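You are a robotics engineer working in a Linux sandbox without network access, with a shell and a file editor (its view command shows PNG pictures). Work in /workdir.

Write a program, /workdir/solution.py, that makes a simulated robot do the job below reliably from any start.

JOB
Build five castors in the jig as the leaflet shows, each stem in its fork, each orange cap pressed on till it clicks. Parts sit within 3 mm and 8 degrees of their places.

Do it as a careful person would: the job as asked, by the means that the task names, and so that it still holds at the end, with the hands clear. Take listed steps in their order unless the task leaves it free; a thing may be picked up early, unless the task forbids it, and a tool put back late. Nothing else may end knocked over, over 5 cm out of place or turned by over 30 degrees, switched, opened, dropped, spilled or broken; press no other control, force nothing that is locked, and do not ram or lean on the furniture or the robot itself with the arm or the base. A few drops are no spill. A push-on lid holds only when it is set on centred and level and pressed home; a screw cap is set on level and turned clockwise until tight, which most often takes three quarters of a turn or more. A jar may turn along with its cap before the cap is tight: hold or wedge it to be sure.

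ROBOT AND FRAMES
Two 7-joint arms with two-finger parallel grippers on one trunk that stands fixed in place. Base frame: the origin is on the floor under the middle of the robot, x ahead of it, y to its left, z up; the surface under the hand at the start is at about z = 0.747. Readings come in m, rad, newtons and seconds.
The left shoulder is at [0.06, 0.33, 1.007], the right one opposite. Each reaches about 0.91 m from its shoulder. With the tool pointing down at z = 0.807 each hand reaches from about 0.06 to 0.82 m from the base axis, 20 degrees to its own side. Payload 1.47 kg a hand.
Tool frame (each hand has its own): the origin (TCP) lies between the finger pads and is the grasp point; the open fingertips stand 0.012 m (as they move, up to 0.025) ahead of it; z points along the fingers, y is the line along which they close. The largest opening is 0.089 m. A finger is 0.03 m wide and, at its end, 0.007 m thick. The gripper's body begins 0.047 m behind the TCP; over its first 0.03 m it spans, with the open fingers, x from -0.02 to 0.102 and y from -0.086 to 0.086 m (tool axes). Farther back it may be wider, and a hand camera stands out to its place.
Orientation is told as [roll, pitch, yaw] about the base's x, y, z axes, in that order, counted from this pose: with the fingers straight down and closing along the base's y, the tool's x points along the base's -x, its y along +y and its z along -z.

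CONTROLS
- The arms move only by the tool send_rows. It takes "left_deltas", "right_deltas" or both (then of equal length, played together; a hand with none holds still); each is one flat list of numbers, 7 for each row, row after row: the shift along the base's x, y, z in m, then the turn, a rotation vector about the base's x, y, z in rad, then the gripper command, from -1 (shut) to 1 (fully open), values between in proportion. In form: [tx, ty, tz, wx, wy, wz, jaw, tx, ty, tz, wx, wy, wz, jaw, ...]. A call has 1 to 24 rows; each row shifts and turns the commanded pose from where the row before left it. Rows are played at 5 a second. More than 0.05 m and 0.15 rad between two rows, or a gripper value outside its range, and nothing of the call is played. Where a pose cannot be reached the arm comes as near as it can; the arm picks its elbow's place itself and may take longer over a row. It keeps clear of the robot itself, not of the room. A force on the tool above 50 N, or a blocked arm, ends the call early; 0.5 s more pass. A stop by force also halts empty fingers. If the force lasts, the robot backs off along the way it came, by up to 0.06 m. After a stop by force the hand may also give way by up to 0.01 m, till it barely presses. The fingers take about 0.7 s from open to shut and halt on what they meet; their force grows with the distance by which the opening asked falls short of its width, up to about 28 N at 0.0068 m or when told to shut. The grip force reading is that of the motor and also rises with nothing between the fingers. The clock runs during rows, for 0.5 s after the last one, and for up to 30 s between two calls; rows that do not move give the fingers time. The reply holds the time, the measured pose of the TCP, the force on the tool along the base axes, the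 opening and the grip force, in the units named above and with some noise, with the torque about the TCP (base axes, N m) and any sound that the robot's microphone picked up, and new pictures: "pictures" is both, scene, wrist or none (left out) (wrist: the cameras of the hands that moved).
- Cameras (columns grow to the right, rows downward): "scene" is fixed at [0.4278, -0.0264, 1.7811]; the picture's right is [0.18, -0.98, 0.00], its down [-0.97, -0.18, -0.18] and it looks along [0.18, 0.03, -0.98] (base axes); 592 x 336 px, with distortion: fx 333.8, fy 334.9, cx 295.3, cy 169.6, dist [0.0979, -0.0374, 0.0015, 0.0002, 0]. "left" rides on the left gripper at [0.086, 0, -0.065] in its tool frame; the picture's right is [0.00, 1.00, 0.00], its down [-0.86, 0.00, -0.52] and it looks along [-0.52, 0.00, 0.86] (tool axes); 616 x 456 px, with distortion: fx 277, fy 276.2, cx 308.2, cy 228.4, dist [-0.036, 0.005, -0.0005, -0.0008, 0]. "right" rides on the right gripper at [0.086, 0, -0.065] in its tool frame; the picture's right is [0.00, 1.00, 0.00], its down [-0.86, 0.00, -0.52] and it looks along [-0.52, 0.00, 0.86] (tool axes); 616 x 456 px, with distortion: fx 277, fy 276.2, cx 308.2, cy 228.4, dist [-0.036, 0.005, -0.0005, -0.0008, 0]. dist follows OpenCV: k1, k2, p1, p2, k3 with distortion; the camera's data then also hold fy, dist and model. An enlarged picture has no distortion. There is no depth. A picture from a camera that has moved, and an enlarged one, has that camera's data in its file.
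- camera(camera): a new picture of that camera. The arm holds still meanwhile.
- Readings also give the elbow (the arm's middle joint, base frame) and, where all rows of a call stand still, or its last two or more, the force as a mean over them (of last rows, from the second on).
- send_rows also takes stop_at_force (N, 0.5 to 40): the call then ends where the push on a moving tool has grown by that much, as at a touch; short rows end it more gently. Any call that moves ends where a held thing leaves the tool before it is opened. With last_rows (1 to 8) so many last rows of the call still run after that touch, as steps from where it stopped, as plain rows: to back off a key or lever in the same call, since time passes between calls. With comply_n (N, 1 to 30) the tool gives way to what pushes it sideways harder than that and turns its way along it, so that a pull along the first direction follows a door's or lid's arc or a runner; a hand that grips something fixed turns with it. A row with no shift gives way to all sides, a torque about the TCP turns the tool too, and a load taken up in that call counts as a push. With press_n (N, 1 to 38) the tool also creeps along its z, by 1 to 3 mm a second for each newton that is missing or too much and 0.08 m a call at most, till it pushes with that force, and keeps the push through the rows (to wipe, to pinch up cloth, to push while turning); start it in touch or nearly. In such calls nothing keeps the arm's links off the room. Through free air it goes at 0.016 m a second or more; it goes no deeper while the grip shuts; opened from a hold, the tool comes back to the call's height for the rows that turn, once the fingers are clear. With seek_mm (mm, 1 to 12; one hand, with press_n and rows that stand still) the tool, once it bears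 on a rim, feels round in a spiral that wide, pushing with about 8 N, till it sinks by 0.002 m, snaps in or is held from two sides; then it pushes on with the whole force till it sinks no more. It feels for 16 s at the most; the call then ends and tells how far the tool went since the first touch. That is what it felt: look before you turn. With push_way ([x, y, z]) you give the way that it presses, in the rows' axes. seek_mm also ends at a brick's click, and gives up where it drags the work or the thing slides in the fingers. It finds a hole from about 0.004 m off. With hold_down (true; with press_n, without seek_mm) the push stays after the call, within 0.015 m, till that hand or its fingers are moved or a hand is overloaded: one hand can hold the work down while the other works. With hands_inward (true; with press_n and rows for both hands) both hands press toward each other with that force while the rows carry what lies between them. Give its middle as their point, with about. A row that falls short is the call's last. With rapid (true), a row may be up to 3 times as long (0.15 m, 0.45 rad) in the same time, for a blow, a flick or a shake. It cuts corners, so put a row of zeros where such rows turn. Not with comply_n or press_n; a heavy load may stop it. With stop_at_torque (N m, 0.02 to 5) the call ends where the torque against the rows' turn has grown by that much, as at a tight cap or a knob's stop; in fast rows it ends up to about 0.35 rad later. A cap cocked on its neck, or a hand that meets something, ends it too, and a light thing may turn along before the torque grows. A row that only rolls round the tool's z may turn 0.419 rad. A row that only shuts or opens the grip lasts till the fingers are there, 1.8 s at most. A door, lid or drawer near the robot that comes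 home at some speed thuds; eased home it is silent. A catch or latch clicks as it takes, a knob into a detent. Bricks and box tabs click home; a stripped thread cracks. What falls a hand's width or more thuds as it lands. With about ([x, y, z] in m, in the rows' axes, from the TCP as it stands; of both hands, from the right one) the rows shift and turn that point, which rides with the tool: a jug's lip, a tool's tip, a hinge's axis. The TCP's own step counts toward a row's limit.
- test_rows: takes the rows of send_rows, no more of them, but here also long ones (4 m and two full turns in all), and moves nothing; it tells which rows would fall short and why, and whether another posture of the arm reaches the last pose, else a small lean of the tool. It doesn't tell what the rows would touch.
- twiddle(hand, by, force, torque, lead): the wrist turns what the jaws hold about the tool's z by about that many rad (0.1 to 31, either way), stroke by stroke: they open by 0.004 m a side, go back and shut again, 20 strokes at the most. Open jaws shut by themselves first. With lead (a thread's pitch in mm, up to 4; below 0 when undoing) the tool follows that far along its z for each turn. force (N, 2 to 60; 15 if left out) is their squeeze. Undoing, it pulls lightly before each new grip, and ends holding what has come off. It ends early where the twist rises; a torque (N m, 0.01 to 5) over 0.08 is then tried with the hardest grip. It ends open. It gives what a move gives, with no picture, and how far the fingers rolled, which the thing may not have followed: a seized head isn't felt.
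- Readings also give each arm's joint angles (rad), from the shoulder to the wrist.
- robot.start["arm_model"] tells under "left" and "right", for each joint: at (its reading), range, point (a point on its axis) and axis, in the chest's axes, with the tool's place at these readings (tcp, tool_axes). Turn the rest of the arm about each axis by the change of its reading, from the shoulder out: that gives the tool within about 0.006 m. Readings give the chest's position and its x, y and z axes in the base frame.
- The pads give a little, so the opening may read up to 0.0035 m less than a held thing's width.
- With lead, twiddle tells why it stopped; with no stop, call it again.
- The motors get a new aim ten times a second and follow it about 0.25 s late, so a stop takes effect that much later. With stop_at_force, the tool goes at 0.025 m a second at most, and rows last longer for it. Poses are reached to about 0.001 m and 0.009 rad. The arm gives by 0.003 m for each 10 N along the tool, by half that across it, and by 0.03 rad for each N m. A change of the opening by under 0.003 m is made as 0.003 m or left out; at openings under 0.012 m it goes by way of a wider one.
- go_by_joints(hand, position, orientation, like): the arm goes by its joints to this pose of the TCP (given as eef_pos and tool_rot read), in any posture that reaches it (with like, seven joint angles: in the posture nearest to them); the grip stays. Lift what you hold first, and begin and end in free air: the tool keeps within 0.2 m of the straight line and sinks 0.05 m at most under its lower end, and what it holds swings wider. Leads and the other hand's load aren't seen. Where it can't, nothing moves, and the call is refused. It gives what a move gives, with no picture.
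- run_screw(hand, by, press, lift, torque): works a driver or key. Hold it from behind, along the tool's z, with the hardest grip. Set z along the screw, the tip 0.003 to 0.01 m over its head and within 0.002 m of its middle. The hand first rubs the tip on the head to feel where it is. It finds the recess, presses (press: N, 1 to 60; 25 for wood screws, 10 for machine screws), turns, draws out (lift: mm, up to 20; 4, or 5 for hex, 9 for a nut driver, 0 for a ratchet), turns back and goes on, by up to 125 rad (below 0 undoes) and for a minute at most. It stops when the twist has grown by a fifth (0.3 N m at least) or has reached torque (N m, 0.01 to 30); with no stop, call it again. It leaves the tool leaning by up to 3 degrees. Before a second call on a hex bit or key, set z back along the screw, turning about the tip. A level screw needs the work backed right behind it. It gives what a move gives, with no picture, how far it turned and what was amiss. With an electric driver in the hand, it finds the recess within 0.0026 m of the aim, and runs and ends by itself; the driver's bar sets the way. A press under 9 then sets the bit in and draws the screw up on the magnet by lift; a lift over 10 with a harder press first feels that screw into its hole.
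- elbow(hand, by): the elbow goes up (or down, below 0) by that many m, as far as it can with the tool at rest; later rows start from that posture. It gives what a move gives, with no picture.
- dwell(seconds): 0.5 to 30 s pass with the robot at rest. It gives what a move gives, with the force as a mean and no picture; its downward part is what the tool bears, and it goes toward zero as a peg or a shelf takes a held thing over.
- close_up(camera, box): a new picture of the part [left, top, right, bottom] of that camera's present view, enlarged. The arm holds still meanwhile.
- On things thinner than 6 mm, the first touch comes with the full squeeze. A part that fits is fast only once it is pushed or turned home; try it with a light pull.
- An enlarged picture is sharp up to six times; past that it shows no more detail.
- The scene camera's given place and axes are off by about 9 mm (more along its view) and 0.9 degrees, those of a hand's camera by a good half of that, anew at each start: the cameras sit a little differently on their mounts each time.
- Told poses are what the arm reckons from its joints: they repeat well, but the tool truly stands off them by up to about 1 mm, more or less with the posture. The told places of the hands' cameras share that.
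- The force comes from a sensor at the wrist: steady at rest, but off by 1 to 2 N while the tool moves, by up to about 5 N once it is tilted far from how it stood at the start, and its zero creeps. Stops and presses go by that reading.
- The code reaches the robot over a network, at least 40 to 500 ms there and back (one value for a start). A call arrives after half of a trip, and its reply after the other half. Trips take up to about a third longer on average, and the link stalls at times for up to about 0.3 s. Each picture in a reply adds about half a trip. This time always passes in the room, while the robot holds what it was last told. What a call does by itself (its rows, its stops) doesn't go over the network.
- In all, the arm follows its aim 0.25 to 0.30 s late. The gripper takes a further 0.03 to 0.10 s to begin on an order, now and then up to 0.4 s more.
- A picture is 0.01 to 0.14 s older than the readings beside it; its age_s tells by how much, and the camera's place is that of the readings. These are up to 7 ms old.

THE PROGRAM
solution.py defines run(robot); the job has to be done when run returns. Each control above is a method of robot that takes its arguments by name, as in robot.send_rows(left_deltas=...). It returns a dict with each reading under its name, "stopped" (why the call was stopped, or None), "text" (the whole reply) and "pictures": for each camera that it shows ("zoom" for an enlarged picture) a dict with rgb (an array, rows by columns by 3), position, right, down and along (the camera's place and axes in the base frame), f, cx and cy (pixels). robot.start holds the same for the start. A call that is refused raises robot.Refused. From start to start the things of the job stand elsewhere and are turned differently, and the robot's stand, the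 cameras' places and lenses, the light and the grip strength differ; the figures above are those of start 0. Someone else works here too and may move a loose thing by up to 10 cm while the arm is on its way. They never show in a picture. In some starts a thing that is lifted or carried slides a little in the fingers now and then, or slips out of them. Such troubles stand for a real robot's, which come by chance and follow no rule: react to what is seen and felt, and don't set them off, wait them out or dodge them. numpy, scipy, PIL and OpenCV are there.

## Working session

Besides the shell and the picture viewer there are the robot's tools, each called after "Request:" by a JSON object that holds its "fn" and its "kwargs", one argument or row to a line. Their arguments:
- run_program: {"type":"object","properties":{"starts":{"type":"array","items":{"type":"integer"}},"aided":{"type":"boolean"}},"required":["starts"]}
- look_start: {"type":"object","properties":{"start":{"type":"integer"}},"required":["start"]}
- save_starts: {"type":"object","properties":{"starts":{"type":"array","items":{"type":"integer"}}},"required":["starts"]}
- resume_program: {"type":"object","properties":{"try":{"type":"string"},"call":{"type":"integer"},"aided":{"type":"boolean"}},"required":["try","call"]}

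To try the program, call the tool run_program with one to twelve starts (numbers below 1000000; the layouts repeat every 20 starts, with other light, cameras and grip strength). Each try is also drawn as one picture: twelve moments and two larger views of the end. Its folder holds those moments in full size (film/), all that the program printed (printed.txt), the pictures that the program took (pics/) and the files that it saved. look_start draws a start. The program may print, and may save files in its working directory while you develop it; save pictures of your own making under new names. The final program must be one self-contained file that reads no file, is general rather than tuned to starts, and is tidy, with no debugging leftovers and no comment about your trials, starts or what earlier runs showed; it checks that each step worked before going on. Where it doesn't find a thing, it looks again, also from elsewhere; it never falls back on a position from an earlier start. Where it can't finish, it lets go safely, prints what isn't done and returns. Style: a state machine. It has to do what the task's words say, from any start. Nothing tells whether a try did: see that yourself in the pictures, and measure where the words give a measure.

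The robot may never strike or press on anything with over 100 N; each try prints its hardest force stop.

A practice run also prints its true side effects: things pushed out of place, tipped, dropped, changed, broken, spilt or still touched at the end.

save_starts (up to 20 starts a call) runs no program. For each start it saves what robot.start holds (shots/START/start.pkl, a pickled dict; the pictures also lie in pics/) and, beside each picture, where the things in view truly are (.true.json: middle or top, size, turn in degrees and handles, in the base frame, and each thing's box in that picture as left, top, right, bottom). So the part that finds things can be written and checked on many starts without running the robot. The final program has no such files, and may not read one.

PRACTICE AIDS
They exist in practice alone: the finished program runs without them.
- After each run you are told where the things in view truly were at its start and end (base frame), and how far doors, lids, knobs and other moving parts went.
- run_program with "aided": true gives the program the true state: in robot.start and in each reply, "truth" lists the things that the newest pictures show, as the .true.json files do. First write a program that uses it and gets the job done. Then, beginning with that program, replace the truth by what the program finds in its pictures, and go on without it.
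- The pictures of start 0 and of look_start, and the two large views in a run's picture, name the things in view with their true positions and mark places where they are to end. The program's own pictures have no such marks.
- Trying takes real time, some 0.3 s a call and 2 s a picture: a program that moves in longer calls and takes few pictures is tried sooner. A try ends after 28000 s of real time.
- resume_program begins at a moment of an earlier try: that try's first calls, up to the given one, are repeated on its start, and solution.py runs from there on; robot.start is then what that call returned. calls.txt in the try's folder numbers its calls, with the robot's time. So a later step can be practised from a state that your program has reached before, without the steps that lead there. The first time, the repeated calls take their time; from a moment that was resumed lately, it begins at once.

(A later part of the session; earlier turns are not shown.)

Request:
{"fn": "run_program", "kwargs": {
  "starts": [24,25,26,27,28,29,30,31],
  "aided": true
}}

```text
start 24: the program ran to its end; ended at 663 s after 334 calls; force stops 0; side effects: cs cap2 is still touched; picture: runs/009_start24/film.png
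truly, at the start (base frame, m): axle wheel middle [0.505, 0.161, 0.777], turned -93.0 degrees; castor body middle [0.496, -0.218, 0.767], turned -180.0 degrees; plain wheel middle [0.487, 0.235, 0.756], turned -86.0 degrees; axle wheel middle [0.581, 0.163, 0.777], turned -88.0 degrees; castor body middle [0.576, -0.218, 0.767], turned -180.0 degrees; plain wheel middle [0.577, 0.237, 0.756], turned -87.0 degrees; axle wheel middle [0.65, 0.158, 0.777], turned -89.0 degrees; castor body middle [0.656, -0.218, 0.767], turned -180.0 degrees; plain wheel middle [0.661, 0.251, 0.756], turned -85.0 degrees; axle wheel middle [0.738, 0.158, 0.777], turned -86.0 degrees; castor body middle [0.736, -0.218, 0.767], turned -180.0 degrees; plain wheel middle [0.745, 0.24, 0.756], turned -103.0 degrees; axle wheel middle [0.815, 0.163, 0.777], turned -90.0 degrees; castor body middle [0.816, -0.218, 0.767], turned -180.0 degrees; plain wheel middle [0.82, 0.236, 0.756], turned -84.0 degrees; axle cap middle [0.497, -0.294, 0.753], turned -98.0 degrees
truly, at the end (base frame, m): axle wheel middle [0.61, 0.022, 0.781], turned -99.0 degrees; castor body middle [0.526, 0.067, 0.777], turned -90.0 degrees; plain wheel middle [0.505, -0.105, 0.794], turned -78.0 degrees; axle wheel middle [0.505, 0.065, 0.781], turned -97.0 degrees; castor body middle [0.63, 0.024, 0.777], turned -90.0 degrees; plain wheel middle [0.611, -0.062, 0.794], turned -79.0 degrees; axle wheel middle [0.505, -0.105, 0.781], turned -119.0 degrees; castor body middle [0.526, -0.018, 0.777], turned -90.0 degrees; plain wheel middle [0.505, -0.02, 0.794], turned -85.0 degrees; axle wheel middle [0.611, -0.062, 0.781], turned -111.0 degrees; castor body middle [0.631, -0.061, 0.777], turned -90.0 degrees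; plain wheel middle [0.61, 0.022, 0.794], turned -103.0 degrees; axle wheel middle [0.505, -0.02, 0.781], turned -108.0 degrees; castor body middle [0.525, -0.104, 0.777], turned -89.0 degrees; plain wheel middle [0.506, 0.066, 0.794], turned -83.0 degrees; axle cap middle [0.505, 0.065, 0.808], turned -58.0 degrees

start 25: the program ran to its end; ended at 340 s after 177 calls; force stops 0; side effects: none; picture: runs/009_start25/film.png
truly, at the start (base frame, m): axle wheel middle [0.496, 0.162, 0.777], turned -103.0 degrees; castor body middle [0.496, -0.218, 0.767], turned -180.0 degrees; plain wheel middle [0.488, 0.25, 0.756], turned -88.0 degrees; axle wheel middle [0.579, 0.17, 0.777], turned -112.0 degrees; castor body middle [0.576, -0.218, 0.767], turned -180.0 degrees; plain wheel middle [0.586, 0.254, 0.756], turned -91.0 degrees; axle wheel middle [0.654, 0.167, 0.777], turned -86.0 degrees; castor body middle [0.656, -0.218, 0.767], turned -180.0 degrees; plain wheel middle [0.655, 0.243, 0.756], turned -90.0 degrees; axle wheel middle [0.736, 0.157, 0.777], turned -90.0 degrees; castor body middle [0.736, -0.218, 0.767], turned -180.0 degrees; plain wheel middle [0.74, 0.243, 0.756], turned -97.0 degrees; axle wheel middle [0.807, 0.169, 0.777], turned -84.0 degrees; castor body middle [0.816, -0.218, 0.767], turned -180.0 degrees; plain wheel middle [0.815, 0.243, 0.756], turned -90.0 degrees; axle cap middle [0.528, -0.291, 0.753], turned -108.0 degrees
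truly, at the end (base frame, m): axle wheel middle [0.505, -0.105, 0.781], turned -124.0 degrees; castor body middle [0.525, 0.067, 0.777], turned -90.0 degrees; plain wheel middle [0.488, 0.25, 0.756], turned -88.0 degrees; axle wheel middle [0.61, -0.062, 0.781], turned -129.0 degrees; castor body middle [0.63, 0.025, 0.777], turned -91.0 degrees; plain wheel middle [0.586, 0.254, 0.756], turned -91.0 degrees; axle wheel middle [0.505, -0.019, 0.781], turned -109.0 degrees; castor body middle [0.656, -0.218, 0.767], turned -180.0 degrees; plain wheel middle [0.655, 0.243, 0.756], turned -90.0 degrees; axle wheel middle [0.61, 0.023, 0.781], turned -105.0 degrees; castor body middle [0.525, -0.018, 0.777], turned -91.0 degrees; plain wheel middle [0.74, 0.243, 0.756], turned -97.0 degrees; axle wheel middle [0.505, 0.066, 0.781], turned -102.0 degrees; castor body middle [0.63, -0.06, 0.777], turned -90.0 degrees; plain wheel middle [0.815, 0.243, 0.756], turned -90.0 degrees; axle cap middle [0.528, -0.291, 0.753], turned -108.0 degrees

start 26: the program ran to its end; ended at 348 s after 186 calls; force stops 0; side effects: none; picture: runs/009_start26/film.png
truly, at the start (base frame, m): axle wheel middle [0.503, 0.153, 0.777], turned -91.0 degrees; castor body middle [0.496, -0.218, 0.767], turned -180.0 degrees; plain wheel middle [0.5, 0.239, 0.756], turned -92.0 degrees; axle wheel middle [0.573, 0.153, 0.777], turned -89.0 degrees; castor body middle [0.576, -0.218, 0.767], turned -180.0 degrees; plain wheel middle [0.57, 0.242, 0.756], turned -99.0 degrees; axle wheel middle [0.67, 0.162, 0.777], turned -90.0 degrees; castor body middle [0.656, -0.218, 0.767], turned -180.0 degrees; plain wheel middle [0.66, 0.238, 0.756], turned -94.0 degrees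; axle wheel middle [0.747, 0.16, 0.777], turned -85.0 degrees; castor body middle [0.736, -0.218, 0.767], turned -180.0 degrees; plain wheel middle [0.734, 0.24, 0.756], turned -72.0 degrees; axle wheel middle [0.815, 0.163, 0.777], turned -90.0 degrees; castor body middle [0.816, -0.218, 0.767], turned -180.0 degrees; plain wheel middle [0.816, 0.252, 0.756], turned -84.0 degrees; axle cap middle [0.543, -0.291, 0.753], turned -102.0 degrees
truly, at the end (base frame, m): axle wheel middle [0.505, -0.105, 0.781], turned -115.0 degrees; castor body middle [0.525, 0.067, 0.777], turned -90.0 degrees; plain wheel middle [0.5, 0.239, 0.756], turned -92.0 degrees; axle wheel middle [0.61, -0.062, 0.781], turned -105.0 degrees; castor body middle [0.556, -0.21, 0.764], turned 116.0 degrees; plain wheel middle [0.57, 0.242, 0.756], turned -99.0 degrees; axle wheel middle [0.505, -0.019, 0.781], turned -116.0 degrees; castor body middle [0.63, 0.025, 0.777], turned -90.0 degrees; plain wheel middle [0.66, 0.238, 0.756], turned -94.0 degrees; axle wheel middle [0.61, 0.023, 0.781], turned -100.0 degrees; castor body middle [0.525, -0.018, 0.777], turned -90.0 degrees; plain wheel middle [0.734, 0.24, 0.756], turned -72.0 degrees; axle wheel middle [0.505, 0.066, 0.781], turned -98.0 degrees; castor body middle [0.631, -0.06, 0.777], turned -90.0 degrees; plain wheel middle [0.816, 0.252, 0.756], turned -84.0 degrees; axle cap middle [0.543, -0.291, 0.753], turned -102.0 degrees

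start 27: the program ran to its end; ended at 616 s after 356 calls; force stops 0; side effects: none; picture: runs/009_start27/film.png
truly, at the start (base frame, m): axle wheel middle [0.496, 0.168, 0.777], turned -89.0 degrees; castor body middle [0.496, -0.218, 0.767], turned -180.0 degrees; plain wheel middle [0.484, 0.239, 0.756], turned -88.0 degrees; axle wheel middle [0.566, 0.169, 0.777], turned -102.0 degrees; castor body middle [0.576, -0.218, 0.767], turned -180.0 degrees; plain wheel middle [0.584, 0.244, 0.756], turned -92.0 degrees; axle wheel middle [0.645, 0.166, 0.777], turned -91.0 degrees; castor body middle [0.656, -0.218, 0.767], turned -180.0 degrees; plain wheel middle [0.655, 0.243, 0.756], turned -88.0 degrees; axle wheel middle [0.741, 0.164, 0.777], turned -108.0 degrees; castor body middle [0.736, -0.218, 0.767], turned -180.0 degrees; plain wheel middle [0.745, 0.246, 0.756], turned -92.0 degrees; axle wheel middle [0.815, 0.163, 0.777], turned -90.0 degrees; castor body middle [0.816, -0.218, 0.767], turned -180.0 degrees; plain wheel middle [0.815, 0.243, 0.756], turned -90.0 degrees; axle cap middle [0.506, -0.288, 0.753], turned -93.0 degrees
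truly, at the end (base frame, m): axle wheel middle [0.505, -0.105, 0.781], turned -112.0 degrees; castor body middle [0.525, 0.066, 0.777], turned -90.0 degrees; plain wheel middle [0.505, -0.105, 0.794], turned -79.0 degrees; axle wheel middle [0.61, -0.062, 0.781], turned -119.0 degrees; castor body middle [0.631, 0.024, 0.777], turned -91.0 degrees; plain wheel middle [0.611, -0.062, 0.794], turned -79.0 degrees; axle wheel middle [0.506, -0.02, 0.781], turned -113.0 degrees; castor body middle [0.526, -0.019, 0.777], turned -90.0 degrees; plain wheel middle [0.506, -0.02, 0.794], turned -89.0 degrees; axle wheel middle [0.611, 0.023, 0.781], turned -124.0 degrees; castor body middle [0.631, -0.061, 0.777], turned -91.0 degrees; plain wheel middle [0.611, 0.023, 0.794], turned -93.0 degrees; axle wheel middle [0.505, 0.065, 0.781], turned -99.0 degrees; castor body middle [0.525, -0.104, 0.777], turned -89.0 degrees; plain wheel middle [0.505, 0.065, 0.794], turned -82.0 degrees; axle cap middle [0.505, 0.065, 0.808], turned -53.0 degrees

start 28: the program ran to its end; ended at 416 s after 187 calls; force stops 0; side effects: none; picture: runs/009_start28/film.png
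truly, at the start (base frame, m): axle wheel middle [0.492, 0.171, 0.777], turned -87.0 degrees; castor body middle [0.496, -0.218, 0.767], turned -180.0 degrees; plain wheel middle [0.497, 0.247, 0.756], turned -90.0 degrees; axle wheel middle [0.561, 0.175, 0.777], turned -87.0 degrees; castor body middle [0.576, -0.218, 0.767], turned -180.0 degrees; plain wheel middle [0.575, 0.243, 0.756], turned -90.0 degrees; axle wheel middle [0.634, 0.175, 0.777], turned -95.0 degrees; castor body middle [0.656, -0.218, 0.767], turned -180.0 degrees; plain wheel middle [0.641, 0.251, 0.756], turned -93.0 degrees; axle wheel middle [0.72, 0.176, 0.777], turned -90.0 degrees; castor body middle [0.736, -0.218, 0.767], turned -180.0 degrees; plain wheel middle [0.735, 0.243, 0.756], turned -90.0 degrees; axle wheel middle [0.794, 0.151, 0.777], turned -90.0 degrees; castor body middle [0.816, -0.218, 0.767], turned -180.0 degrees; plain wheel middle [0.811, 0.244, 0.756], turned -74.0 degrees; axle cap middle [0.527, -0.305, 0.753], turned -91.0 degrees
truly, at the end (base frame, m): axle wheel middle [0.505, -0.105, 0.781], turned -111.0 degrees; castor body middle [0.525, 0.067, 0.777], turned -90.0 degrees; plain wheel middle [0.497, 0.247, 0.756], turned -90.0 degrees; axle wheel middle [0.61, -0.062, 0.781], turned -103.0 degrees; castor body middle [0.63, 0.025, 0.777], turned -90.0 degrees; plain wheel middle [0.575, 0.243, 0.756], turned -90.0 degrees; axle wheel middle [0.505, -0.019, 0.781], turned -119.0 degrees; castor body middle [0.525, -0.018, 0.777], turned -90.0 degrees; plain wheel middle [0.641, 0.251, 0.756], turned -93.0 degrees; axle wheel middle [0.61, 0.023, 0.781], turned -108.0 degrees; castor body middle [0.689, -0.228, 0.764], turned 20.0 degrees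; plain wheel middle [0.735, 0.243, 0.756], turned -90.0 degrees; axle wheel middle [0.505, 0.066, 0.781], turned -106.0 degrees; castor body middle [0.63, -0.061, 0.777], turned -89.0 degrees; plain wheel middle [0.811, 0.244, 0.756], turned -74.0 degrees; axle cap middle [0.527, -0.305, 0.753], turned -91.0 degrees

start 29: the program ran to its end; ended at 586 s after 344 calls; force stops 0; side effects: none; picture: runs/009_start29/film.png
truly, at the start (base frame, m): axle wheel middle [0.496, 0.172, 0.777], turned -87.0 degrees; castor body middle [0.496, -0.218, 0.767], turned -180.0 degrees; plain wheel middle [0.504, 0.25, 0.756], turned -88.0 degrees; axle wheel middle [0.572, 0.164, 0.777], turned -84.0 degrees; castor body middle [0.576, -0.218, 0.767], turned -180.0 degrees; plain wheel middle [0.589, 0.248, 0.756], turned -88.0 degrees; axle wheel middle [0.645, 0.153, 0.777], turned -92.0 degrees; castor body middle [0.656, -0.218, 0.767], turned -180.0 degrees; plain wheel middle [0.656, 0.245, 0.756], turned -89.0 degrees; axle wheel middle [0.73, 0.163, 0.777], turned -80.0 degrees; castor body middle [0.736, -0.218, 0.767], turned -180.0 degrees; plain wheel middle [0.726, 0.241, 0.756], turned -97.0 degrees; axle wheel middle [0.815, 0.163, 0.777], turned -90.0 degrees; castor body middle [0.816, -0.218, 0.767], turned -180.0 degrees; plain wheel middle [0.815, 0.243, 0.756], turned -90.0 degrees; axle cap middle [0.502, -0.299, 0.753], turned -81.0 degrees
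truly, at the end (base frame, m): axle wheel middle [0.506, -0.105, 0.781], turned -111.0 degrees; castor body middle [0.526, 0.067, 0.777], turned -90.0 degrees; plain wheel middle [0.506, -0.105, 0.794], turned -80.0 degrees; axle wheel middle [0.611, -0.062, 0.781], turned -99.0 degrees; castor body middle [0.631, 0.024, 0.777], turned -91.0 degrees; plain wheel middle [0.61, -0.062, 0.794], turned -80.0 degrees; axle wheel middle [0.506, -0.02, 0.781], turned -107.0 degrees; castor body middle [0.526, -0.018, 0.777], turned -90.0 degrees; plain wheel middle [0.506, -0.02, 0.794], turned -90.0 degrees; axle wheel middle [0.61, 0.023, 0.781], turned -98.0 degrees; castor body middle [0.631, -0.061, 0.777], turned -90.0 degrees; plain wheel middle [0.611, 0.023, 0.794], turned -99.0 degrees; axle wheel middle [0.505, 0.066, 0.781], turned -97.0 degrees; castor body middle [0.526, -0.103, 0.777], turned -89.0 degrees; plain wheel middle [0.505, 0.065, 0.794], turned -83.0 degrees; axle cap middle [0.505, 0.066, 0.808], turned -41.0 degrees

start 30: the program ran to its end; ended at 704 s after 372 calls; force stops 0; side effects: cs cap5 is still touched; picture: runs/009_start30/film.png
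truly, at the start (base frame, m): axle wheel middle [0.494, 0.168, 0.777], turned -87.0 degrees; castor body middle [0.496, -0.218, 0.767], turned -180.0 degrees; plain wheel middle [0.49, 0.237, 0.756], turned -85.0 degrees; axle wheel middle [0.582, 0.166, 0.777], turned -96.0 degrees; castor body middle [0.576, -0.218, 0.767], turned -180.0 degrees; plain wheel middle [0.565, 0.245, 0.756], turned -89.0 degrees; axle wheel middle [0.657, 0.171, 0.777], turned -96.0 degrees; castor body middle [0.656, -0.218, 0.767], turned -180.0 degrees; plain wheel middle [0.646, 0.244, 0.756], turned -96.0 degrees; axle wheel middle [0.741, 0.169, 0.777], turned -90.0 degrees; castor body middle [0.736, -0.218, 0.767], turned -180.0 degrees; plain wheel middle [0.724, 0.242, 0.756], turned -90.0 degrees; axle wheel middle [0.815, 0.163, 0.777], turned -90.0 degrees; castor body middle [0.816, -0.218, 0.767], turned -180.0 degrees; plain wheel middle [0.815, 0.237, 0.756], turned -91.0 degrees; axle cap middle [0.497, -0.296, 0.753], turned -84.0 degrees
truly, at the end (base frame, m): axle wheel middle [0.505, -0.104, 0.781], turned -111.0 degrees; castor body middle [0.526, 0.067, 0.777], turned -91.0 degrees; plain wheel middle [0.505, -0.105, 0.794], turned -77.0 degrees; axle wheel middle [0.61, -0.062, 0.781], turned -114.0 degrees; castor body middle [0.63, 0.024, 0.777], turned -90.0 degrees; plain wheel middle [0.61, -0.062, 0.794], turned -81.0 degrees; axle wheel middle [0.506, -0.02, 0.781], turned -121.0 degrees; castor body middle [0.526, -0.018, 0.777], turned -91.0 degrees; plain wheel middle [0.506, -0.019, 0.794], turned -91.0 degrees; axle wheel middle [0.61, 0.022, 0.781], turned -105.0 degrees; castor body middle [0.63, -0.061, 0.777], turned -91.0 degrees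; plain wheel middle [0.61, 0.022, 0.794], turned -88.0 degrees; axle wheel middle [0.505, 0.066, 0.781], turned -100.0 degrees; castor body middle [0.526, -0.103, 0.777], turned -90.0 degrees; plain wheel middle [0.506, 0.066, 0.794], turned -93.0 degrees; axle cap middle [0.505, 0.066, 0.808], turned -44.0 degrees

start 31: the program ran to its end; ended at 338 s after 184 calls; force stops 0; side effects: cs body4 is still touched; picture: runs/009_start31/film.png
truly, at the start (base frame, m): axle wheel middle [0.507, 0.167, 0.777], turned -93.0 degrees; castor body middle [0.496, -0.218, 0.767], turned -180.0 degrees; plain wheel middle [0.502, 0.248, 0.756], turned -92.0 degrees; axle wheel middle [0.587, 0.165, 0.777], turned -87.0 degrees; castor body middle [0.576, -0.218, 0.767], turned -180.0 degrees; plain wheel middle [0.579, 0.254, 0.756], turned -89.0 degrees; axle wheel middle [0.657, 0.166, 0.777], turned -83.0 degrees; castor body middle [0.656, -0.218, 0.767], turned -180.0 degrees; plain wheel middle [0.654, 0.243, 0.756], turned -97.0 degrees; axle wheel middle [0.748, 0.171, 0.777], turned -85.0 degrees; castor body middle [0.736, -0.218, 0.767], turned -180.0 degrees; plain wheel middle [0.748, 0.25, 0.756], turned -89.0 degrees; axle wheel middle [0.815, 0.163, 0.777], turned -90.0 degrees; castor body middle [0.816, -0.218, 0.767], turned -180.0 degrees; plain wheel middle [0.824, 0.237, 0.756], turned -92.0 degrees; axle cap middle [0.535, -0.304, 0.753], turned -96.0 degrees
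truly, at the end (base frame, m): axle wheel middle [0.505, -0.105, 0.781], turned -117.0 degrees; castor body middle [0.526, 0.067, 0.777], turned -90.0 degrees; plain wheel middle [0.502, 0.248, 0.756], turned -92.0 degrees; axle wheel middle [0.609, -0.062, 0.781], turned -97.0 degrees; castor body middle [0.631, 0.025, 0.777], turned -90.0 degrees; plain wheel middle [0.579, 0.254, 0.756], turned -89.0 degrees; axle wheel middle [0.505, -0.02, 0.781], turned -107.0 degrees; castor body middle [0.526, -0.018, 0.777], turned -90.0 degrees; plain wheel middle [0.654, 0.243, 0.756], turned -97.0 degrees; axle wheel middle [0.61, 0.023, 0.781], turned -100.0 degrees; castor body middle [0.503, -0.509, 0.962], turned 155.0 degrees; plain wheel middle [0.748, 0.25, 0.756], turned -89.0 degrees; axle wheel middle [0.505, 0.066, 0.781], turned -97.0 degrees; castor body middle [0.816, -0.218, 0.767], turned -180.0 degrees; plain wheel middle [0.824, 0.237, 0.756], turned -92.0 degrees; axle cap middle [0.535, -0.304, 0.753], turned -96.0 degrees
```

```bash
cd /workdir; ls; ls dev runs; wc -l dev/p*.py; cat runs/009_start2[4-7]/out.txt | cut -c1-200 | head -300
```

```text
dev
pics
runs
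shots
solution.py
start0
dev:
base.py
build.sh
cal006.pkl
cam.py
e1.py
e2.py
e3.py
e4.py
harness.py
m1.py
m2.py
m3.py
m4.py
m5.py
m6.py
m7.py
mont.py
p1_geometry.py
p2_vision.py
p3_find.py
p4_arm.py
p5_plan.py
p6_job.py
show.py
t1.py
t2.py
t3.py
t4.py
t5.py
t6.py
t7.py
t8.py
trace.py
util.py
xl.npy
xr.npy

runs:
002_start0
003_start0
004_start0
005_start0
006_start1
006_start15
006_start16
006_start5
006_start6
006_start8
007_start0
008_start21
008_start22
008_start23
009_start24
009_start25
009_start26
009_start27
009_start28
009_start29
009_start30
009_start31
  161 dev/p1_geometry.py
  218 dev/p2_vision.py
  145 dev/p3_find.py
  114 dev/p4_arm.py
   55 dev/p5_plan.py
  290 dev/p6_job.py
  983 total
jig ('r', [547.0, -19.8, 752.2]) ('l', [547.6, -19.5, 752.8]) aaabbbbbcccccppp
#35 a0 l0.00 s0.80 ax0.68 sl2.3 0.79/0.90 [-0.   0.5  0.1] sh0.1 v0.83
#49 a3 l0.00 s0.76 ax0.75 sl2.1 0.86/0.91 [ 0.1  0.2 -0.7] sh1.8 v0.60
#63 a1 l0.28 s0.70 ax0.75 sl0.3 0.85/0.83 [-0.   0.1 -0. ] sh0.2 v0.80
search #77 bbbbbcccccpppp
search #81 bbbbbcccccpppp
search #83 abbbbbcccccpppp
#87 a4 l0.00 s0.76 ax0.91 sl2.6 0.73/0.82 [-0.2 -0.2 -0.5] sh2.0 v0.67
search #101 bbbbbcccccpppp
search #105 bbbbbcccccpppp
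search #107 bbbbbcccccpppp
search #111 abbbbbcccccpppp
#113 a2 l0.00 s0.72 ax0.82 sl0.9 0.78/0.83 [ 0.4  0.1 -0.2] sh0.0 v0.65
#129 b2 l0.00 s0.82 ax0.20 sl2.5 0.74/0.82 [ 0.5  0.5 -0.2] sh-0.1 v0.69
#143 b4 l0.00 s0.88 ax0.13 sl1.8 0.82/0.81 [ 0.3 -0.   0.2] sh0.1 v0.74
#157 b1 l0.00 s0.87 ax0.16 sl2.3 0.87/0.85 [-0.1  0.3  0.3] sh0.1 v0.67
#171 b3 l0.00 s0.88 ax0.18 sl3.0 0.89/0.68 [0.3 0.4 0.3] sh-0.2 v0.64
#185 b0 l0.28 s0.87 ax0.54 sl4.7 0.88/0.83 [ 0.9 -0.3 -0. ] sh0.3 v0.61
plain wheel: stopped 21.4 mm short
#201 p0 l0.00 s0.93 ax0.14 sl0.4 0.97/0.98 [ 0.2  0.1 -0.1] sh0.3 v0.77
#218 p3 l0.00 s0.86 ax0.18 sl1.8 0.94/0.98 [ 0.  -0.1 -0.5] sh0.2 v0.82
#232 p1 l0.00 s0.89 ax0.17 sl1.7 0.95/0.99 [0.2 0.2 0.1] sh0.1 v0.77
plain wheel: stopped 20.8 mm short
#246 p4 l0.00 s0.81 ax0.17 sl2.4 0.97/0.99 [-0.3  0.3 -0.2] sh-0.3 v0.91
search #263 cccccp
plain wheel: it is not between the fingers
   #271 t554.0 left hand out of reach, approached as far as the arm can: row 5 (row 5: the arm is stretched; short by 0.005 m and 0.105 rad)
   around #272 [3, 3, 2, 3, 3] []
#274 p2 l0.00 s0.84 ax0.12 sl0.5 0.98/0.99 [ 0.  -0.   0.1] sh-0.0 v0.92
#290 c2 l0.00 s0.88 ax0.07 sl1.2 0.86/0.83 [ 0.5 -0.2 -0.2] sh1.2 F15 True v0.68
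cap: stopped 6.9 mm short
cap: stopped 4.7 mm short
cap: stopped 6.8 mm short
cap: stopped 5.7 mm short
cap: stopped 6.4 mm short
cap: stopped 4.7 mm short
cap: stopped 6.6 mm short
Not done: castor 1 lacks its cap
Not done: castor 2 lacks its cap
Not done: castor 4 lacks its cap
Not done: castor 5 lacks its cap
jig ('r', [546.8, -19.2, 752.3]) ('l', [547.0, -20.2, 752.3]) aaaaabbbbcccccppppp
#35 a0 l0.00 s0.88 ax1.15 sl3.5 0.84/0.90 [ 0.   0.8 -0.3] sh2.5 v0.90
#49 a3 l0.00 s0.88 ax0.88 sl2.0 0.81/0.91 [0.3 0.3 0.1] sh0.0 v0.89
#63 a1 l0.00 s0.91 ax0.81 sl1.1 0.85/0.91 [0.2 0.2 0.1] sh0.0 v0.93
#77 a4 l0.00 s0.89 ax0.78 sl0.6 0.89/0.92 [ 0.3 -0.  -0.2] sh1.7 v0.90
axle wheel: stopped 3.0 mm short
#91 a2 l0.28 s0.92 ax0.84 sl1.3 0.88/0.93 [-0.4  0.3  0.4] sh0.1 v0.90
#110 b2 l0.00 s0.81 ax0.16 sl0.5 0.72/0.78 [ 0.2  0.  -0.3] sh-0.0 v0.73
#124 b4 l0.00 s0.86 ax0.16 sl1.3 0.84/0.77 [ 0.2  0.1 -0.5] sh0.3 v0.64
#138 b1 l0.00 s0.88 ax0.16 sl2.3 0.82/0.82 [ 0.5 -0.1 -0.2] sh-0.1 v0.64
#152 b3 l0.28 s0.80 ax0.35 sl2.2 0.82/0.75 [ 0.2 -0.   0.2] sh0.0 v0.52
search #166 cccccppppp
search #170 cccccppppp
search #172 cccccppppp
search #176 cccccppppp
search #176 cccccppppp
Not done: castor 1 lacks its body, plain wheel, cap
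Not done: castor 2 lacks its plain wheel, cap
Not done: castor 3 lacks its plain wheel, cap
Not done: castor 4 lacks its plain wheel, cap
Not done: castor 5 lacks its plain wheel, cap
jig ('r', [546.8, -19.6, 752.4]) ('l', [546.7, -20.0, 752.3]) aaaaabbbbcccccppppp
#35 a0 l0.00 s0.87 ax1.08 sl1.4 0.83/0.90 [-0.4  0.1 -0. ] sh2.1 v0.91
#49 a3 l0.00 s0.85 ax0.89 sl2.5 0.79/0.91 [ 0.7 -0.1  0.1] sh0.0 v0.84
#63 a1 l0.00 s0.89 ax0.76 sl2.0 0.84/0.91 [-0.3 -0.3 -0.1] sh1.9 v0.85
#77 a4 l0.08 s0.84 ax0.87 sl2.3 0.90/0.93 [0.5 0.1 0.1] sh0.2 v0.82
#91 a2 l0.28 s0.78 ax0.85 sl0.3 0.89/0.96 [ 0.1  0.  -0.2] sh0.0 v0.85
#107 b2 l0.00 s0.90 ax0.17 sl1.5 0.78/0.82 [-0.1 -0.1 -0.1] sh0.2 v0.79
   #126 t217.3 stopped in row 5 (right hand): the held thing left the tool; the commanded pose is now the measured one
body: it slipped out of the fingers
   around #131 [1, 1, 2, 1, 1] [('castor ', [0.556, -0.21, 0.764], 165)]
#133 b4 l0.00 s0.87 ax0.16 sl1.5 0.87/0.79 [ 0.3 -0.1 -0.5] sh0.1 v0.69
#147 b1 l0.00 s0.89 ax0.18 sl0.6 0.82/0.88 [ 0.1 -0.1 -0.2] sh0.2 v0.67
#161 b3 l0.28 s0.85 ax0.41 sl2.9 0.85/0.77 [ 0.6 -0.2 -0.5] sh-0.1 v0.45
search #175 cccccppppp
search #179 cccccppppp
search #181 cccccppppp
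search #185 cccccppppp
search #185 cccccppppp
Not done: castor 1 lacks its body, plain wheel, cap
Not done: castor 2 lacks its plain wheel, cap
Not done: castor 3 lacks its plain wheel, cap
Not done: castor 4 lacks its plain wheel, cap
Not done: castor 5 lacks its plain wheel, cap
jig ('r', [546.7, -20.1, 752.8]) ('l', [547.0, -20.4, 753.0]) aaaabbbbbcccccpppp
#35 a0 l0.00 s0.84 ax1.32 sl2.1 0.81/0.88 [ 0.8 -0.1 -0.2] sh-0.4 v0.80
#49 a3 l0.00 s0.79 ax0.99 sl0.7 0.78/0.89 [0.  0.1 0.1] sh1.8 v0.74
axle wheel: it is not where it was
   around #67 [1, 0, 0, 1, 0] []
#69 a1 l0.00 s0.86 ax0.97 sl1.0 0.84/0.86 [-0.2 -0.   0. ] sh0.4 v0.82
#83 a4 l0.00 s0.84 ax0.88 sl1.6 0.87/0.88 [ 0.2 -0.2  0.3] sh-0.3 v0.74
#97 a2 l0.28 s0.66 ax0.92 sl0.8 0.86/0.91 [0.1 0.1 0.1] sh0.3 v0.79
#113 b2 l0.00 s0.91 ax0.16 sl4.2 0.81/0.83 [0.3 0.5 0.4] sh0.0 v0.74
#127 b4 l0.00 s0.91 ax0.12 sl2.6 0.86/0.73 [ 0.5 -0.2 -0.1] sh-0.0 v0.74
#141 b1 l0.00 s0.92 ax0.17 sl1.6 0.86/0.84 [-0.1  0.3 -0.1] sh-0.1 v0.70
#155 b3 l0.00 s0.91 ax0.22 sl13.0 0.82/0.68 [-0.9  0.4 -1.1] sh1.3 v0.73
#169 b0 l0.28 s0.86 ax0.37 sl1.7 0.87/0.84 [0.2 0.1 0.1] sh0.1 v0.67
plain wheel: stopped 21.8 mm short
#185 p0 l0.00 s0.90 ax0.20 sl3.5 0.95/0.99 [0.6 0.1 0.3] sh-0.5 v0.77
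plain wheel: stopped 21.6 mm short
#202 p3 l0.00 s0.91 ax0.18 sl1.8 0.96/1.00 [-0.  -0.  -0.5] sh-0.4 v0.84
plain wheel: stopped 21.4 mm short
#219 p1 l0.00 s0.76 ax0.22 sl1.7 0.93/0.99 [-0.3  0.2  0.1] sh-0.0 v0.81
#236 p4 l0.00 s0.76 ax0.17 sl1.3 0.95/0.99 [ 0.1  0.2 -0.1] sh0.0 v0.85
plain wheel: stopped 21.1 mm short
#250 p2 l0.22 s0.73 ax0.11 sl2.4 0.97/0.99 [-0.5  0.2  0. ] sh-0.4 v0.91
cap: stopped 4.7 mm short
#269 c2 l0.00 s0.83 ax0.04 sl1.2 0.93/0.88 [ 0.6 -0.  -0.3] sh1.6 F15 True v0.85
#287 c4 l0.00 s0.91 ax0.09 sl5.3 0.89/0.88 [1.  0.5 0.4] sh1.4 F40 False v0.91
cap: stopped 4.7 mm short
#304 c1 l0.00 s0.97 ax0.10 sl1.6 0.90/0.88 [ 1.3  0.3 -1.3] sh1.2 F28 True v0.89
#323 c3 l0.00 s0.97 ax0.05 sl2.2 0.88/0.87 [ 2.  -0.4 -1.7] sh1.6 F28 True v0.93
cap: stopped 5.2 mm short
#339 c0 l0.08 s0.89 ax0.07 sl3.0 0.91/0.89 [ 0.3  0.5 -0. ] sh1.8 F15 True v0.63
```

```bash
cd /workdir; cat dev/p1_geometry.py dev/p2_vision.py
```

```text
"""Builds five twin-wheel castors in the jig, in the order of the leaflet:
axle wheels into the rings, bodies on the axles, plain wheels, then the caps."""
import math
from dataclasses import dataclass, field
from enum import Enum, auto

import cv2
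import numpy as np
from scipy import ndimage
from scipy.optimize import least_squares
from scipy.spatial.transform import Rotation

# ---------------------------------------------------------------------------
# Geometry
# ---------------------------------------------------------------------------

MM = 0.001
UP = np.array([0.0, 0.0, 1.0])
TOOL_DOWN = np.diag([-1.0, 1.0, -1.0])


def turn(vector):
    return Rotation.from_rotvec(vector).as_matrix()


def wrap(angle, period=2 * math.pi):
    return (angle + period / 2) % period - period / 2


def heading(angle):
    return np.array([math.cos(angle), math.sin(angle), 0.0])


def tool_axes(yaw, lean):
    """The tool turned about the vertical, its fingers leaning away from the camera."""
    return turn(UP * yaw) @ turn([0, -lean, 0]) @ TOOL_DOWN


@dataclass
class Pose:
    p: np.ndarray
    R: np.ndarray

    @staticmethod
    def level(p, yaw=0.0):
        return Pose(np.array(p, float), turn(UP * yaw))

    def __call__(self, points):
        return np.asarray(points) @ self.R.T + self.p

    def __matmul__(self, other):
        return Pose(self(other.p), self.R @ other.R)

    def inverse(self):
        return Pose(-self.R.T @ self.p, self.R.T)

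    def moved(self, twist):
        """Shifted by twist[:3] and turned about its own origin by twist[3:]."""
        return Pose(self.p + twist[:3], turn(twist[3:]) @ self.R)

    def raised(self, height):
        return Pose(self.p + UP * height, self.R)

    @property
    def yaw(self):
        return math.atan2(self.R[1, 0] - self.R[0, 1], self.R[0, 0] + self.R[1, 1])

    @property
    def tilt(self):
        return math.acos(np.clip(self.R[2, 2], -1, 1))


# ---------------------------------------------------------------------------
# Shapes of the parts (mm; origin in the middle of the part, z along the axle)
# ---------------------------------------------------------------------------

GREY, BLUE, ORANGE = range(3)


@dataclass
class Outline:
    """A convex solid, or a loop on a face; sign tells whether its inside is higher
    (1) or lower (-1) in the picture's channel than its outside, or either (0)."""
    points: np.ndarray
    channel: int = GREY
    sign: int = -1
    face: np.ndarray = None
    hole: bool = False


def loop(radius, z, count=40, start=0.0, end=360.0):
    a = np.radians(np.linspace(start, end, count, endpoint=end - start < 360))
    return np.stack([radius * np.cos(a), radius * np.sin(a), np.full(count, z)], 1) * MM


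def lathe(*profile):
    return np.vstack([loop(radius, z) for radius, z in profile])


def along_stem(*profile):
    return lathe(*profile)[:, [2, 0, 1]] + STEM_OFFSET


def prism(corners, half):
    return np.array([(x, y, z) for x, y in corners for z in (-half, half)]) * MM


def arc(radii, half, start, end):
    return np.vstack([loop(r, z, 5, start, end) for r in radii for z in (-half, half)])


STEM_OFFSET = np.array([0, -17.8, 0]) * MM

TYRE = Outline(lathe((23.3, -8), (24.7, -6.5), (25, 0), (24.7, 6.5), (23.3, 8)), sign=0)
WHEEL_FACES = [Outline(loop(21.4, 8), face=UP), Outline(loop(21.4, -8), face=-UP)]
AXLE = Outline(lathe((4, 8), (4, 48.4), (3.4, 49)), sign=0)
PLAIN_WHEEL_SHAPE = [TYRE, *WHEEL_FACES]
AXLE_WHEEL_SHAPE = [TYRE, AXLE, *WHEEL_FACES]
BODY_SHAPE = [
    Outline(lathe((21.8, -5.5), (21.8, 5.5))),
    Outline(prism([(0, -21.9), (19.4, -24.8), (30, -24.5), (30, -7), (27, -3), (0, 0)], 5.4)),
    Outline(along_stem((4, 16), (8.1, 20), (8.1, 40))),
    Outline(along_stem((5.5, 40), (5.5, 61), (4, 62.5)), sign=0),
    *(Outline(arc((27, 29.3), 16.6, a, a + 21.6)) for a in (-8.6, 13, 34.5, 56)),
    Outline(np.vstack([arc((27,), 5.5, -8.6, 77.6), arc((0,), 5.5, 0, 0)])),
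]
CAP_SHAPE = [Outline(lathe((11, -5.3), (11, 2.5), (8.85, 4.8)), ORANGE, 1)]
RING_SHAPE = [Outline(lathe((29.5, 0), (29.5, 5.6)), BLUE, 1),
              *(Outline(loop(r, z), BLUE, -1, UP, hole=True) for r, z in ((25.4, 0), (25.4, 3.7), (27.2, 5.6)))]
FORK_SHAPE = [Outline(prism([(46.5, -29.5), (54.5, -29.5), (54.5, -6.5), (46.5, -6.5)], 14.5) + UP * 0.0145, BLUE, 1)]


@dataclass(eq=False)
class Kind:
    """A sort of part, and how it is handled."""
    name: str
    shape: list
    rest: float          # height of its origin over the board
    seated: float        # the same over the jig's plate, once it is in place
    travel: float        # how far it slides into its place
    contact: np.ndarray  # the point that comes between the pads
    depth: float         # how far the fingertips reach past that point
    width: float
    opening: float
    grip_yaws: tuple = ()  # the tool's yaws in its frame; none if it is round


AXLE_WHEEL = Kind('axle wheel', AXLE_WHEEL_SHAPE, rest=0.008, seated=0.008, travel=0.006,
                  contact=UP * 0.035, depth=0.015, width=0.008, opening=0.034)
BODY = Kind('body', BODY_SHAPE, rest=0.019, seated=0.025, travel=0.041,
            contact=heading(0.61) * 0.0037, depth=0.0065, width=0.051, opening=0.066,
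            grip_yaws=tuple(np.radians([125, 135, 145, -55, -45, -65])))
PLAIN_WHEEL = Kind('plain wheel', PLAIN_WHEEL_SHAPE, rest=0.008, seated=0.042, travel=0.023,
                   contact=np.zeros(3), depth=0.006, width=0.050, opening=0.062)
CAP = Kind('cap', CAP_SHAPE, rest=0.0053, seated=0.0555, travel=0.007,
           contact=np.zeros(3), depth=0.0038, width=0.022, opening=0.036)
LEAFLET = (AXLE_WHEEL, BODY, PLAIN_WHEEL, CAP)

# The jig's frame lies on its plate, amid the five rings, with x along the stems.
RINGS = np.array([(-42, -85, 0), (-42, 0, 0), (-42, 85, 0), (63, -42.5, 0), (63, 42.5, 0)]) * MM
BOARD_BELOW_PLATE = 0.004


# ---------------------------------------------------------------------------
# Seeing
# ---------------------------------------------------------------------------

def fingertip(gap):
    """How far the fingertips stand ahead of the TCP; they swing on 55 mm links."""
    return math.sqrt(0.055 ** 2 - (gap / 2 - 0.0089) ** 2) - 0.030


def gripper_boxes(gap):
    """Lowest and highest corners, in the tool's frame, of the camera, the palm and the fingers."""
    tip, pad = fingertip(gap), gap / 2
    boxes = [((0.024, -0.045, -0.1), (0.102, 0.045, -0.047)), ((-0.03, -0.09, -0.09), (0.024, 0.09, -0.045))]
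    for side in (-1, 1):
        for inner, outer, back, front in ((0, 0.008, 0.045, 0), (0, 0.016, 0.045, 0.014), (0.002, 0.045, 0.09, 0.036)):
            boxes.append(((-0.0155, side * (pad + inner), tip - back), (0.0155, side * (pad + outer), tip - front)))
    return np.sort(np.array(boxes), axis=1)


class View:
    """One picture; that of a hand camera comes with the pose of the tool that carried it."""

    def __init__(self, picture, tool=None, gap=0.0, mount=np.zeros(6)):
        self.tool, self.gap = tool, gap
        axes = np.array([picture['right'], picture['down'], picture['along']], float).T
        self.told = Pose(np.array(picture['position'], float), Rotation.from_matrix(axes).as_matrix())
        self.focal = np.array([picture['f'], picture.get('fy', picture['f'])])
        self.centre = np.array([picture['cx'], picture['cy']])
        self.dist = np.array(picture.get('dist', np.zeros(5)), float)
        self.remount(mount)
        rgb = cv2.GaussianBlur(np.asarray(picture['rgb'], np.float32), (0, 0), 0.6) + 6
        r, g, b = cv2.split(rgb)
        self.channels = np.stack([(r + g + b) / 3, (b - r) / (b + r), (r - g) / (r + g)])

    def remount(self, mount):
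        self.camera = self.told @ Pose(mount[:3], turn(mount[3:]))

    def project(self, points):
        q = (points - self.camera.p) @ self.camera.R
        x, y = np.moveaxis(q[..., :2] / np.maximum(q[..., 2:], 0.005), -1, 0)
        k1, k2, p1, p2, k3 = self.dist
        rr = np.minimum(x * x + y * y, 4)
        gain = 1 + rr * (k1 + rr * (k2 + rr * k3))
        u = x * gain + 2 * p1 * x * y + p2 * (rr + 2 * x * x)
        v = y * gain + 2 * p2 * x * y + p1 * (rr + 2 * y * y)
        return np.stack([u, v], -1) * self.focal + self.centre

    def values(self, channel, pixels):
        index = np.broadcast_to(channel, pixels.shape[:-1])
        return ndimage.map_coordinates(self.channels, [index, pixels[..., 1], pixels[..., 0]],
                                       order=1, mode='nearest')

    def shows(self, points, margin=6):
        """Which points lie in the picture and are not behind the gripper."""
        pixels = self.project(points)
        size = np.array(self.channels.shape[:0:-1])
        clear = ((pixels > margin) & (pixels < size - margin)).all(-1)
        if self.tool is None:
            return clear
        to_tool = self.tool.inverse()
        eye = to_tool(self.camera.p)
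        way = to_tool(points) - eye + 1e-9
        for low, high in gripper_boxes(self.gap)[1:]:
            ta, tb = (low - eye) / way, (high - eye) / way
            enter, leave = np.minimum(ta, tb).max(-1), np.maximum(ta, tb).min(-1)
            clear &= (enter > leave) | (enter > 1.15) | (leave < 0)
        return clear

    def plan(self, channel, low, high, z, step):
        """The picture laid out on the level plane at z, and where it shows that plane."""
        x, y = np.meshgrid(np.arange(low[0], high[0], step), np.arange(low[1], high[1], step), indexing='ij')
        points = np.stack([x, y, np.full_like(x, z)], -1)
        return self.values(channel, self.project(points)), self.shows(points)


def hull_of(pixels):
    return cv2.convexHull(pixels.astype(np.float32), returnPoints=False)[:, 0]


def sides_of(polygon):
    """Length and outward normal of each side of a convex polygon."""
    side = np.roll(polygon, -1, 0) - polygon
    length = np.linalg.norm(side, axis=1) + 1e-9
    normal = np.stack([side[:, 1], -side[:, 0]], 1) / length[:, None]
    return length, normal * np.sign(np.sum((polygon - polygon.mean(0)) * normal))


def inside(polygon, pixels, margin):
    normal = sides_of(polygon)[1]
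    return (pixels @ normal.T - (polygon * normal).sum(1) < margin).all(-1)


def silhouettes(view, things):
    """The polygons that things, given as (shape, pose), cover in the picture."""
    pixels = [view.project(pose(o.points)) for shape, pose in things for o in shape if o.face is None]
    return [p[hull_of(p)] for p in pixels]


class Edges:
    """Points along the edges that a shape should show in a view."""

    def __init__(self, view, shape, pose, screens=(), spacing=3.0):
        self.view = view
        eye = pose.inverse()(view.camera.p)
        drawn = [o for o in shape if o.face is None or o.face @ (eye - o.points[0]) > 0.02]
        pixels = [view.project(pose(o.points)) for o in drawn]
        hulls = [hull_of(p) for p in pixels]
        solids = {k: pixels[k][hulls[k]] for k, o in enumerate(drawn) if o.face is None}
        covered = silhouettes(view, screens)
        columns = []
        for k, outline in enumerate(drawn):
            corners = outline.points[hulls[k]]
            length, normal = sides_of(pixels[k][hulls[k]])
            run = np.r_[0, np.cumsum(length)]
            at = np.linspace(0, run[-1], int(np.clip(run[-1] / spacing, 12, 150)), endpoint=False)
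            side = np.searchsorted(run, at, 'right') - 1
            share = ((at - run[side]) / length[side])[:, None]
            points = corners[side] * (1 - share) + np.roll(corners, -1, 0)[side] * share
            spots = view.project(pose(points))
            keep = view.shows(pose(points))
            for j, polygon in solids.items():
                if j != k and (drawn[j] is AXLE or (outline.face is None and outline is not AXLE)):
                    keep &= ~inside(polygon, spots, 1.0)
            for j, other in enumerate(drawn):
                if j != k and outline.hole and other.hole:
                    keep &= inside(pixels[j][hulls[j]], spots, 0.0)
            for polygon in covered:
                keep &= ~inside(polygon, spots, 3.0)
            count = keep.sum()
            columns.append((points[keep], normal[side][keep], np.full(count, outline.channel),
                            np.full(count, outline.sign), np.full(count, k)))
        self.points, self.normals, self.channel, self.sign, self.outline = map(np.concatenate, zip(*columns))

    def contrast(self, pixels, reach):
        """The step across each edge, in the sense expected, 1 being a clear edge."""
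        extra = (slice(None),) + (None,) * (pixels.ndim - 2)
        offset, channel, sign = self.normals[extra] * reach, self.channel[extra], self.sign[extra]
        inner, outer = self.view.values(channel, pixels - offset), self.view.values(channel, pixels + offset)
        step = np.where(sign == 0, np.abs(inner - outer), sign * (inner - outer))
        return step, step / np.where(channel == GREY, 0.12 * (inner + outer), 0.10)

    def match(self, pose, twists, reach):
        """How well the picture agrees with the shape when it is moved by each twist (0 to 1)."""
        points = np.einsum('kij,nj->nki', turn(twists[:, 3:]), self.points @ pose.R.T) + pose.p + twists[:, :3]
        weight = np.where(self.sign == 0, 0.4, 1.0)
        return weight @ np.clip(self.contrast(self.view.project(points), reach)[1], -0.5, 1) / max(weight.sum(), 8)

    def snap(self, pose, width):
        """Finds the true edge within width pixels of each point."""
        steps = np.arange(-width - 0.5, width + 0.6, 0.5)
        pixels = self.view.project(pose(self.points))
        step, strength = self.contrast(pixels[:, None] + steps[:, None] * self.normals[:, None], 1.0)
        peak = (step[:, 1:-1] >= step[:, :-2]) & (step[:, 1:-1] >= step[:, 2:])
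        merit = peak * np.minimum(strength[:, 1:-1], 2.5) * np.exp(-0.5 * (steps[1:-1] / width) ** 2)
        best, row = np.argmax(merit, 1) + 1, np.arange(len(pixels))
        before, top, after = (step[row, best + k] for k in (-1, 0, 1))
        self.offset = steps[best] + 0.25 * (before - after) / np.minimum(before - 2 * top + after, -1e-9)
        self.offset = np.clip(self.offset, -width - 1, width + 1)
        self.target = pixels + self.offset[:, None] * self.normals
        self.found = merit[row, best - 1] > 0.25
        self.weight = self.found * np.minimum(strength[row, best], 1) * np.where(self.sign == 0, 0.6, 1)
        return self

    def misfit(self, pose):
        return self.weight * ((self.view.project(pose(self.points)) - self.target) * self.normals).sum(1)


@dataclass
class Fit:
    pose: Pose
    support: float
    count: int


def fit(views, shape, pose, freedom, screens=(), widths=(5, 3, 2, 2)):
    """Moves the shape along the twists in freedom, each as long as the pose may
    well be off, till its edges lie on those of the pictures."""
    start, freedom = pose, np.array(freedom, float)
    amount = np.zeros(len(freedom))
    for width in widths:
        edges = [Edges(view, shape, pose, screens).snap(pose, width) for view in views]

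        def misfit(x):
            trial = start.moved(x @ freedom)
            return np.concatenate([e.misfit(trial) for e in edges] + [0.3 * x])

        amount = least_squares(misfit, amount, loss='cauchy', f_scale=width / 5, max_nfev=12).x
        pose = start.moved(amount @ freedom)
    edges = [Edges(view, shape, pose, screens).snap(pose, widths[-1]) for view in views]
    good = np.concatenate([e.found & (np.abs(e.offset) < 0.6 * widths[-1]) for e in edges])
    weight = np.concatenate([np.where(e.sign == 0, 0.4, 1.0) for e in edges])
    return Fit(pose, float(weight @ good / max(weight.sum(), 15)), len(good))


def scan(view, shape, pose, freedom, counts, screens=(), reach=2.5):
    """The best of a grid of poses that spans each twist of freedom both ways, and its match."""
    axes = np.meshgrid(*(np.linspace(-1, 1, n) for n in counts), indexing='ij')
    twists = np.stack([a.ravel() for a in axes], 1) @ np.array(freedom, float)
    match = Edges(view, shape, pose, screens, spacing=2 * reach).match(pose, twists, reach)
    return pose.moved(twists[np.argmax(match)]), float(match.max())


def shift(way, length):
    return np.r_[np.asarray(way) * length, 0, 0, 0]


def spin(axis, angle):
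    return np.r_[0, 0, 0, np.asarray(axis) * angle]


def on_plane(length):
    return [shift([1, 0, 0], length), shift([0, 1, 0], length)]


def in_space(length):
    return on_plane(length) + [shift(UP, length)]
```

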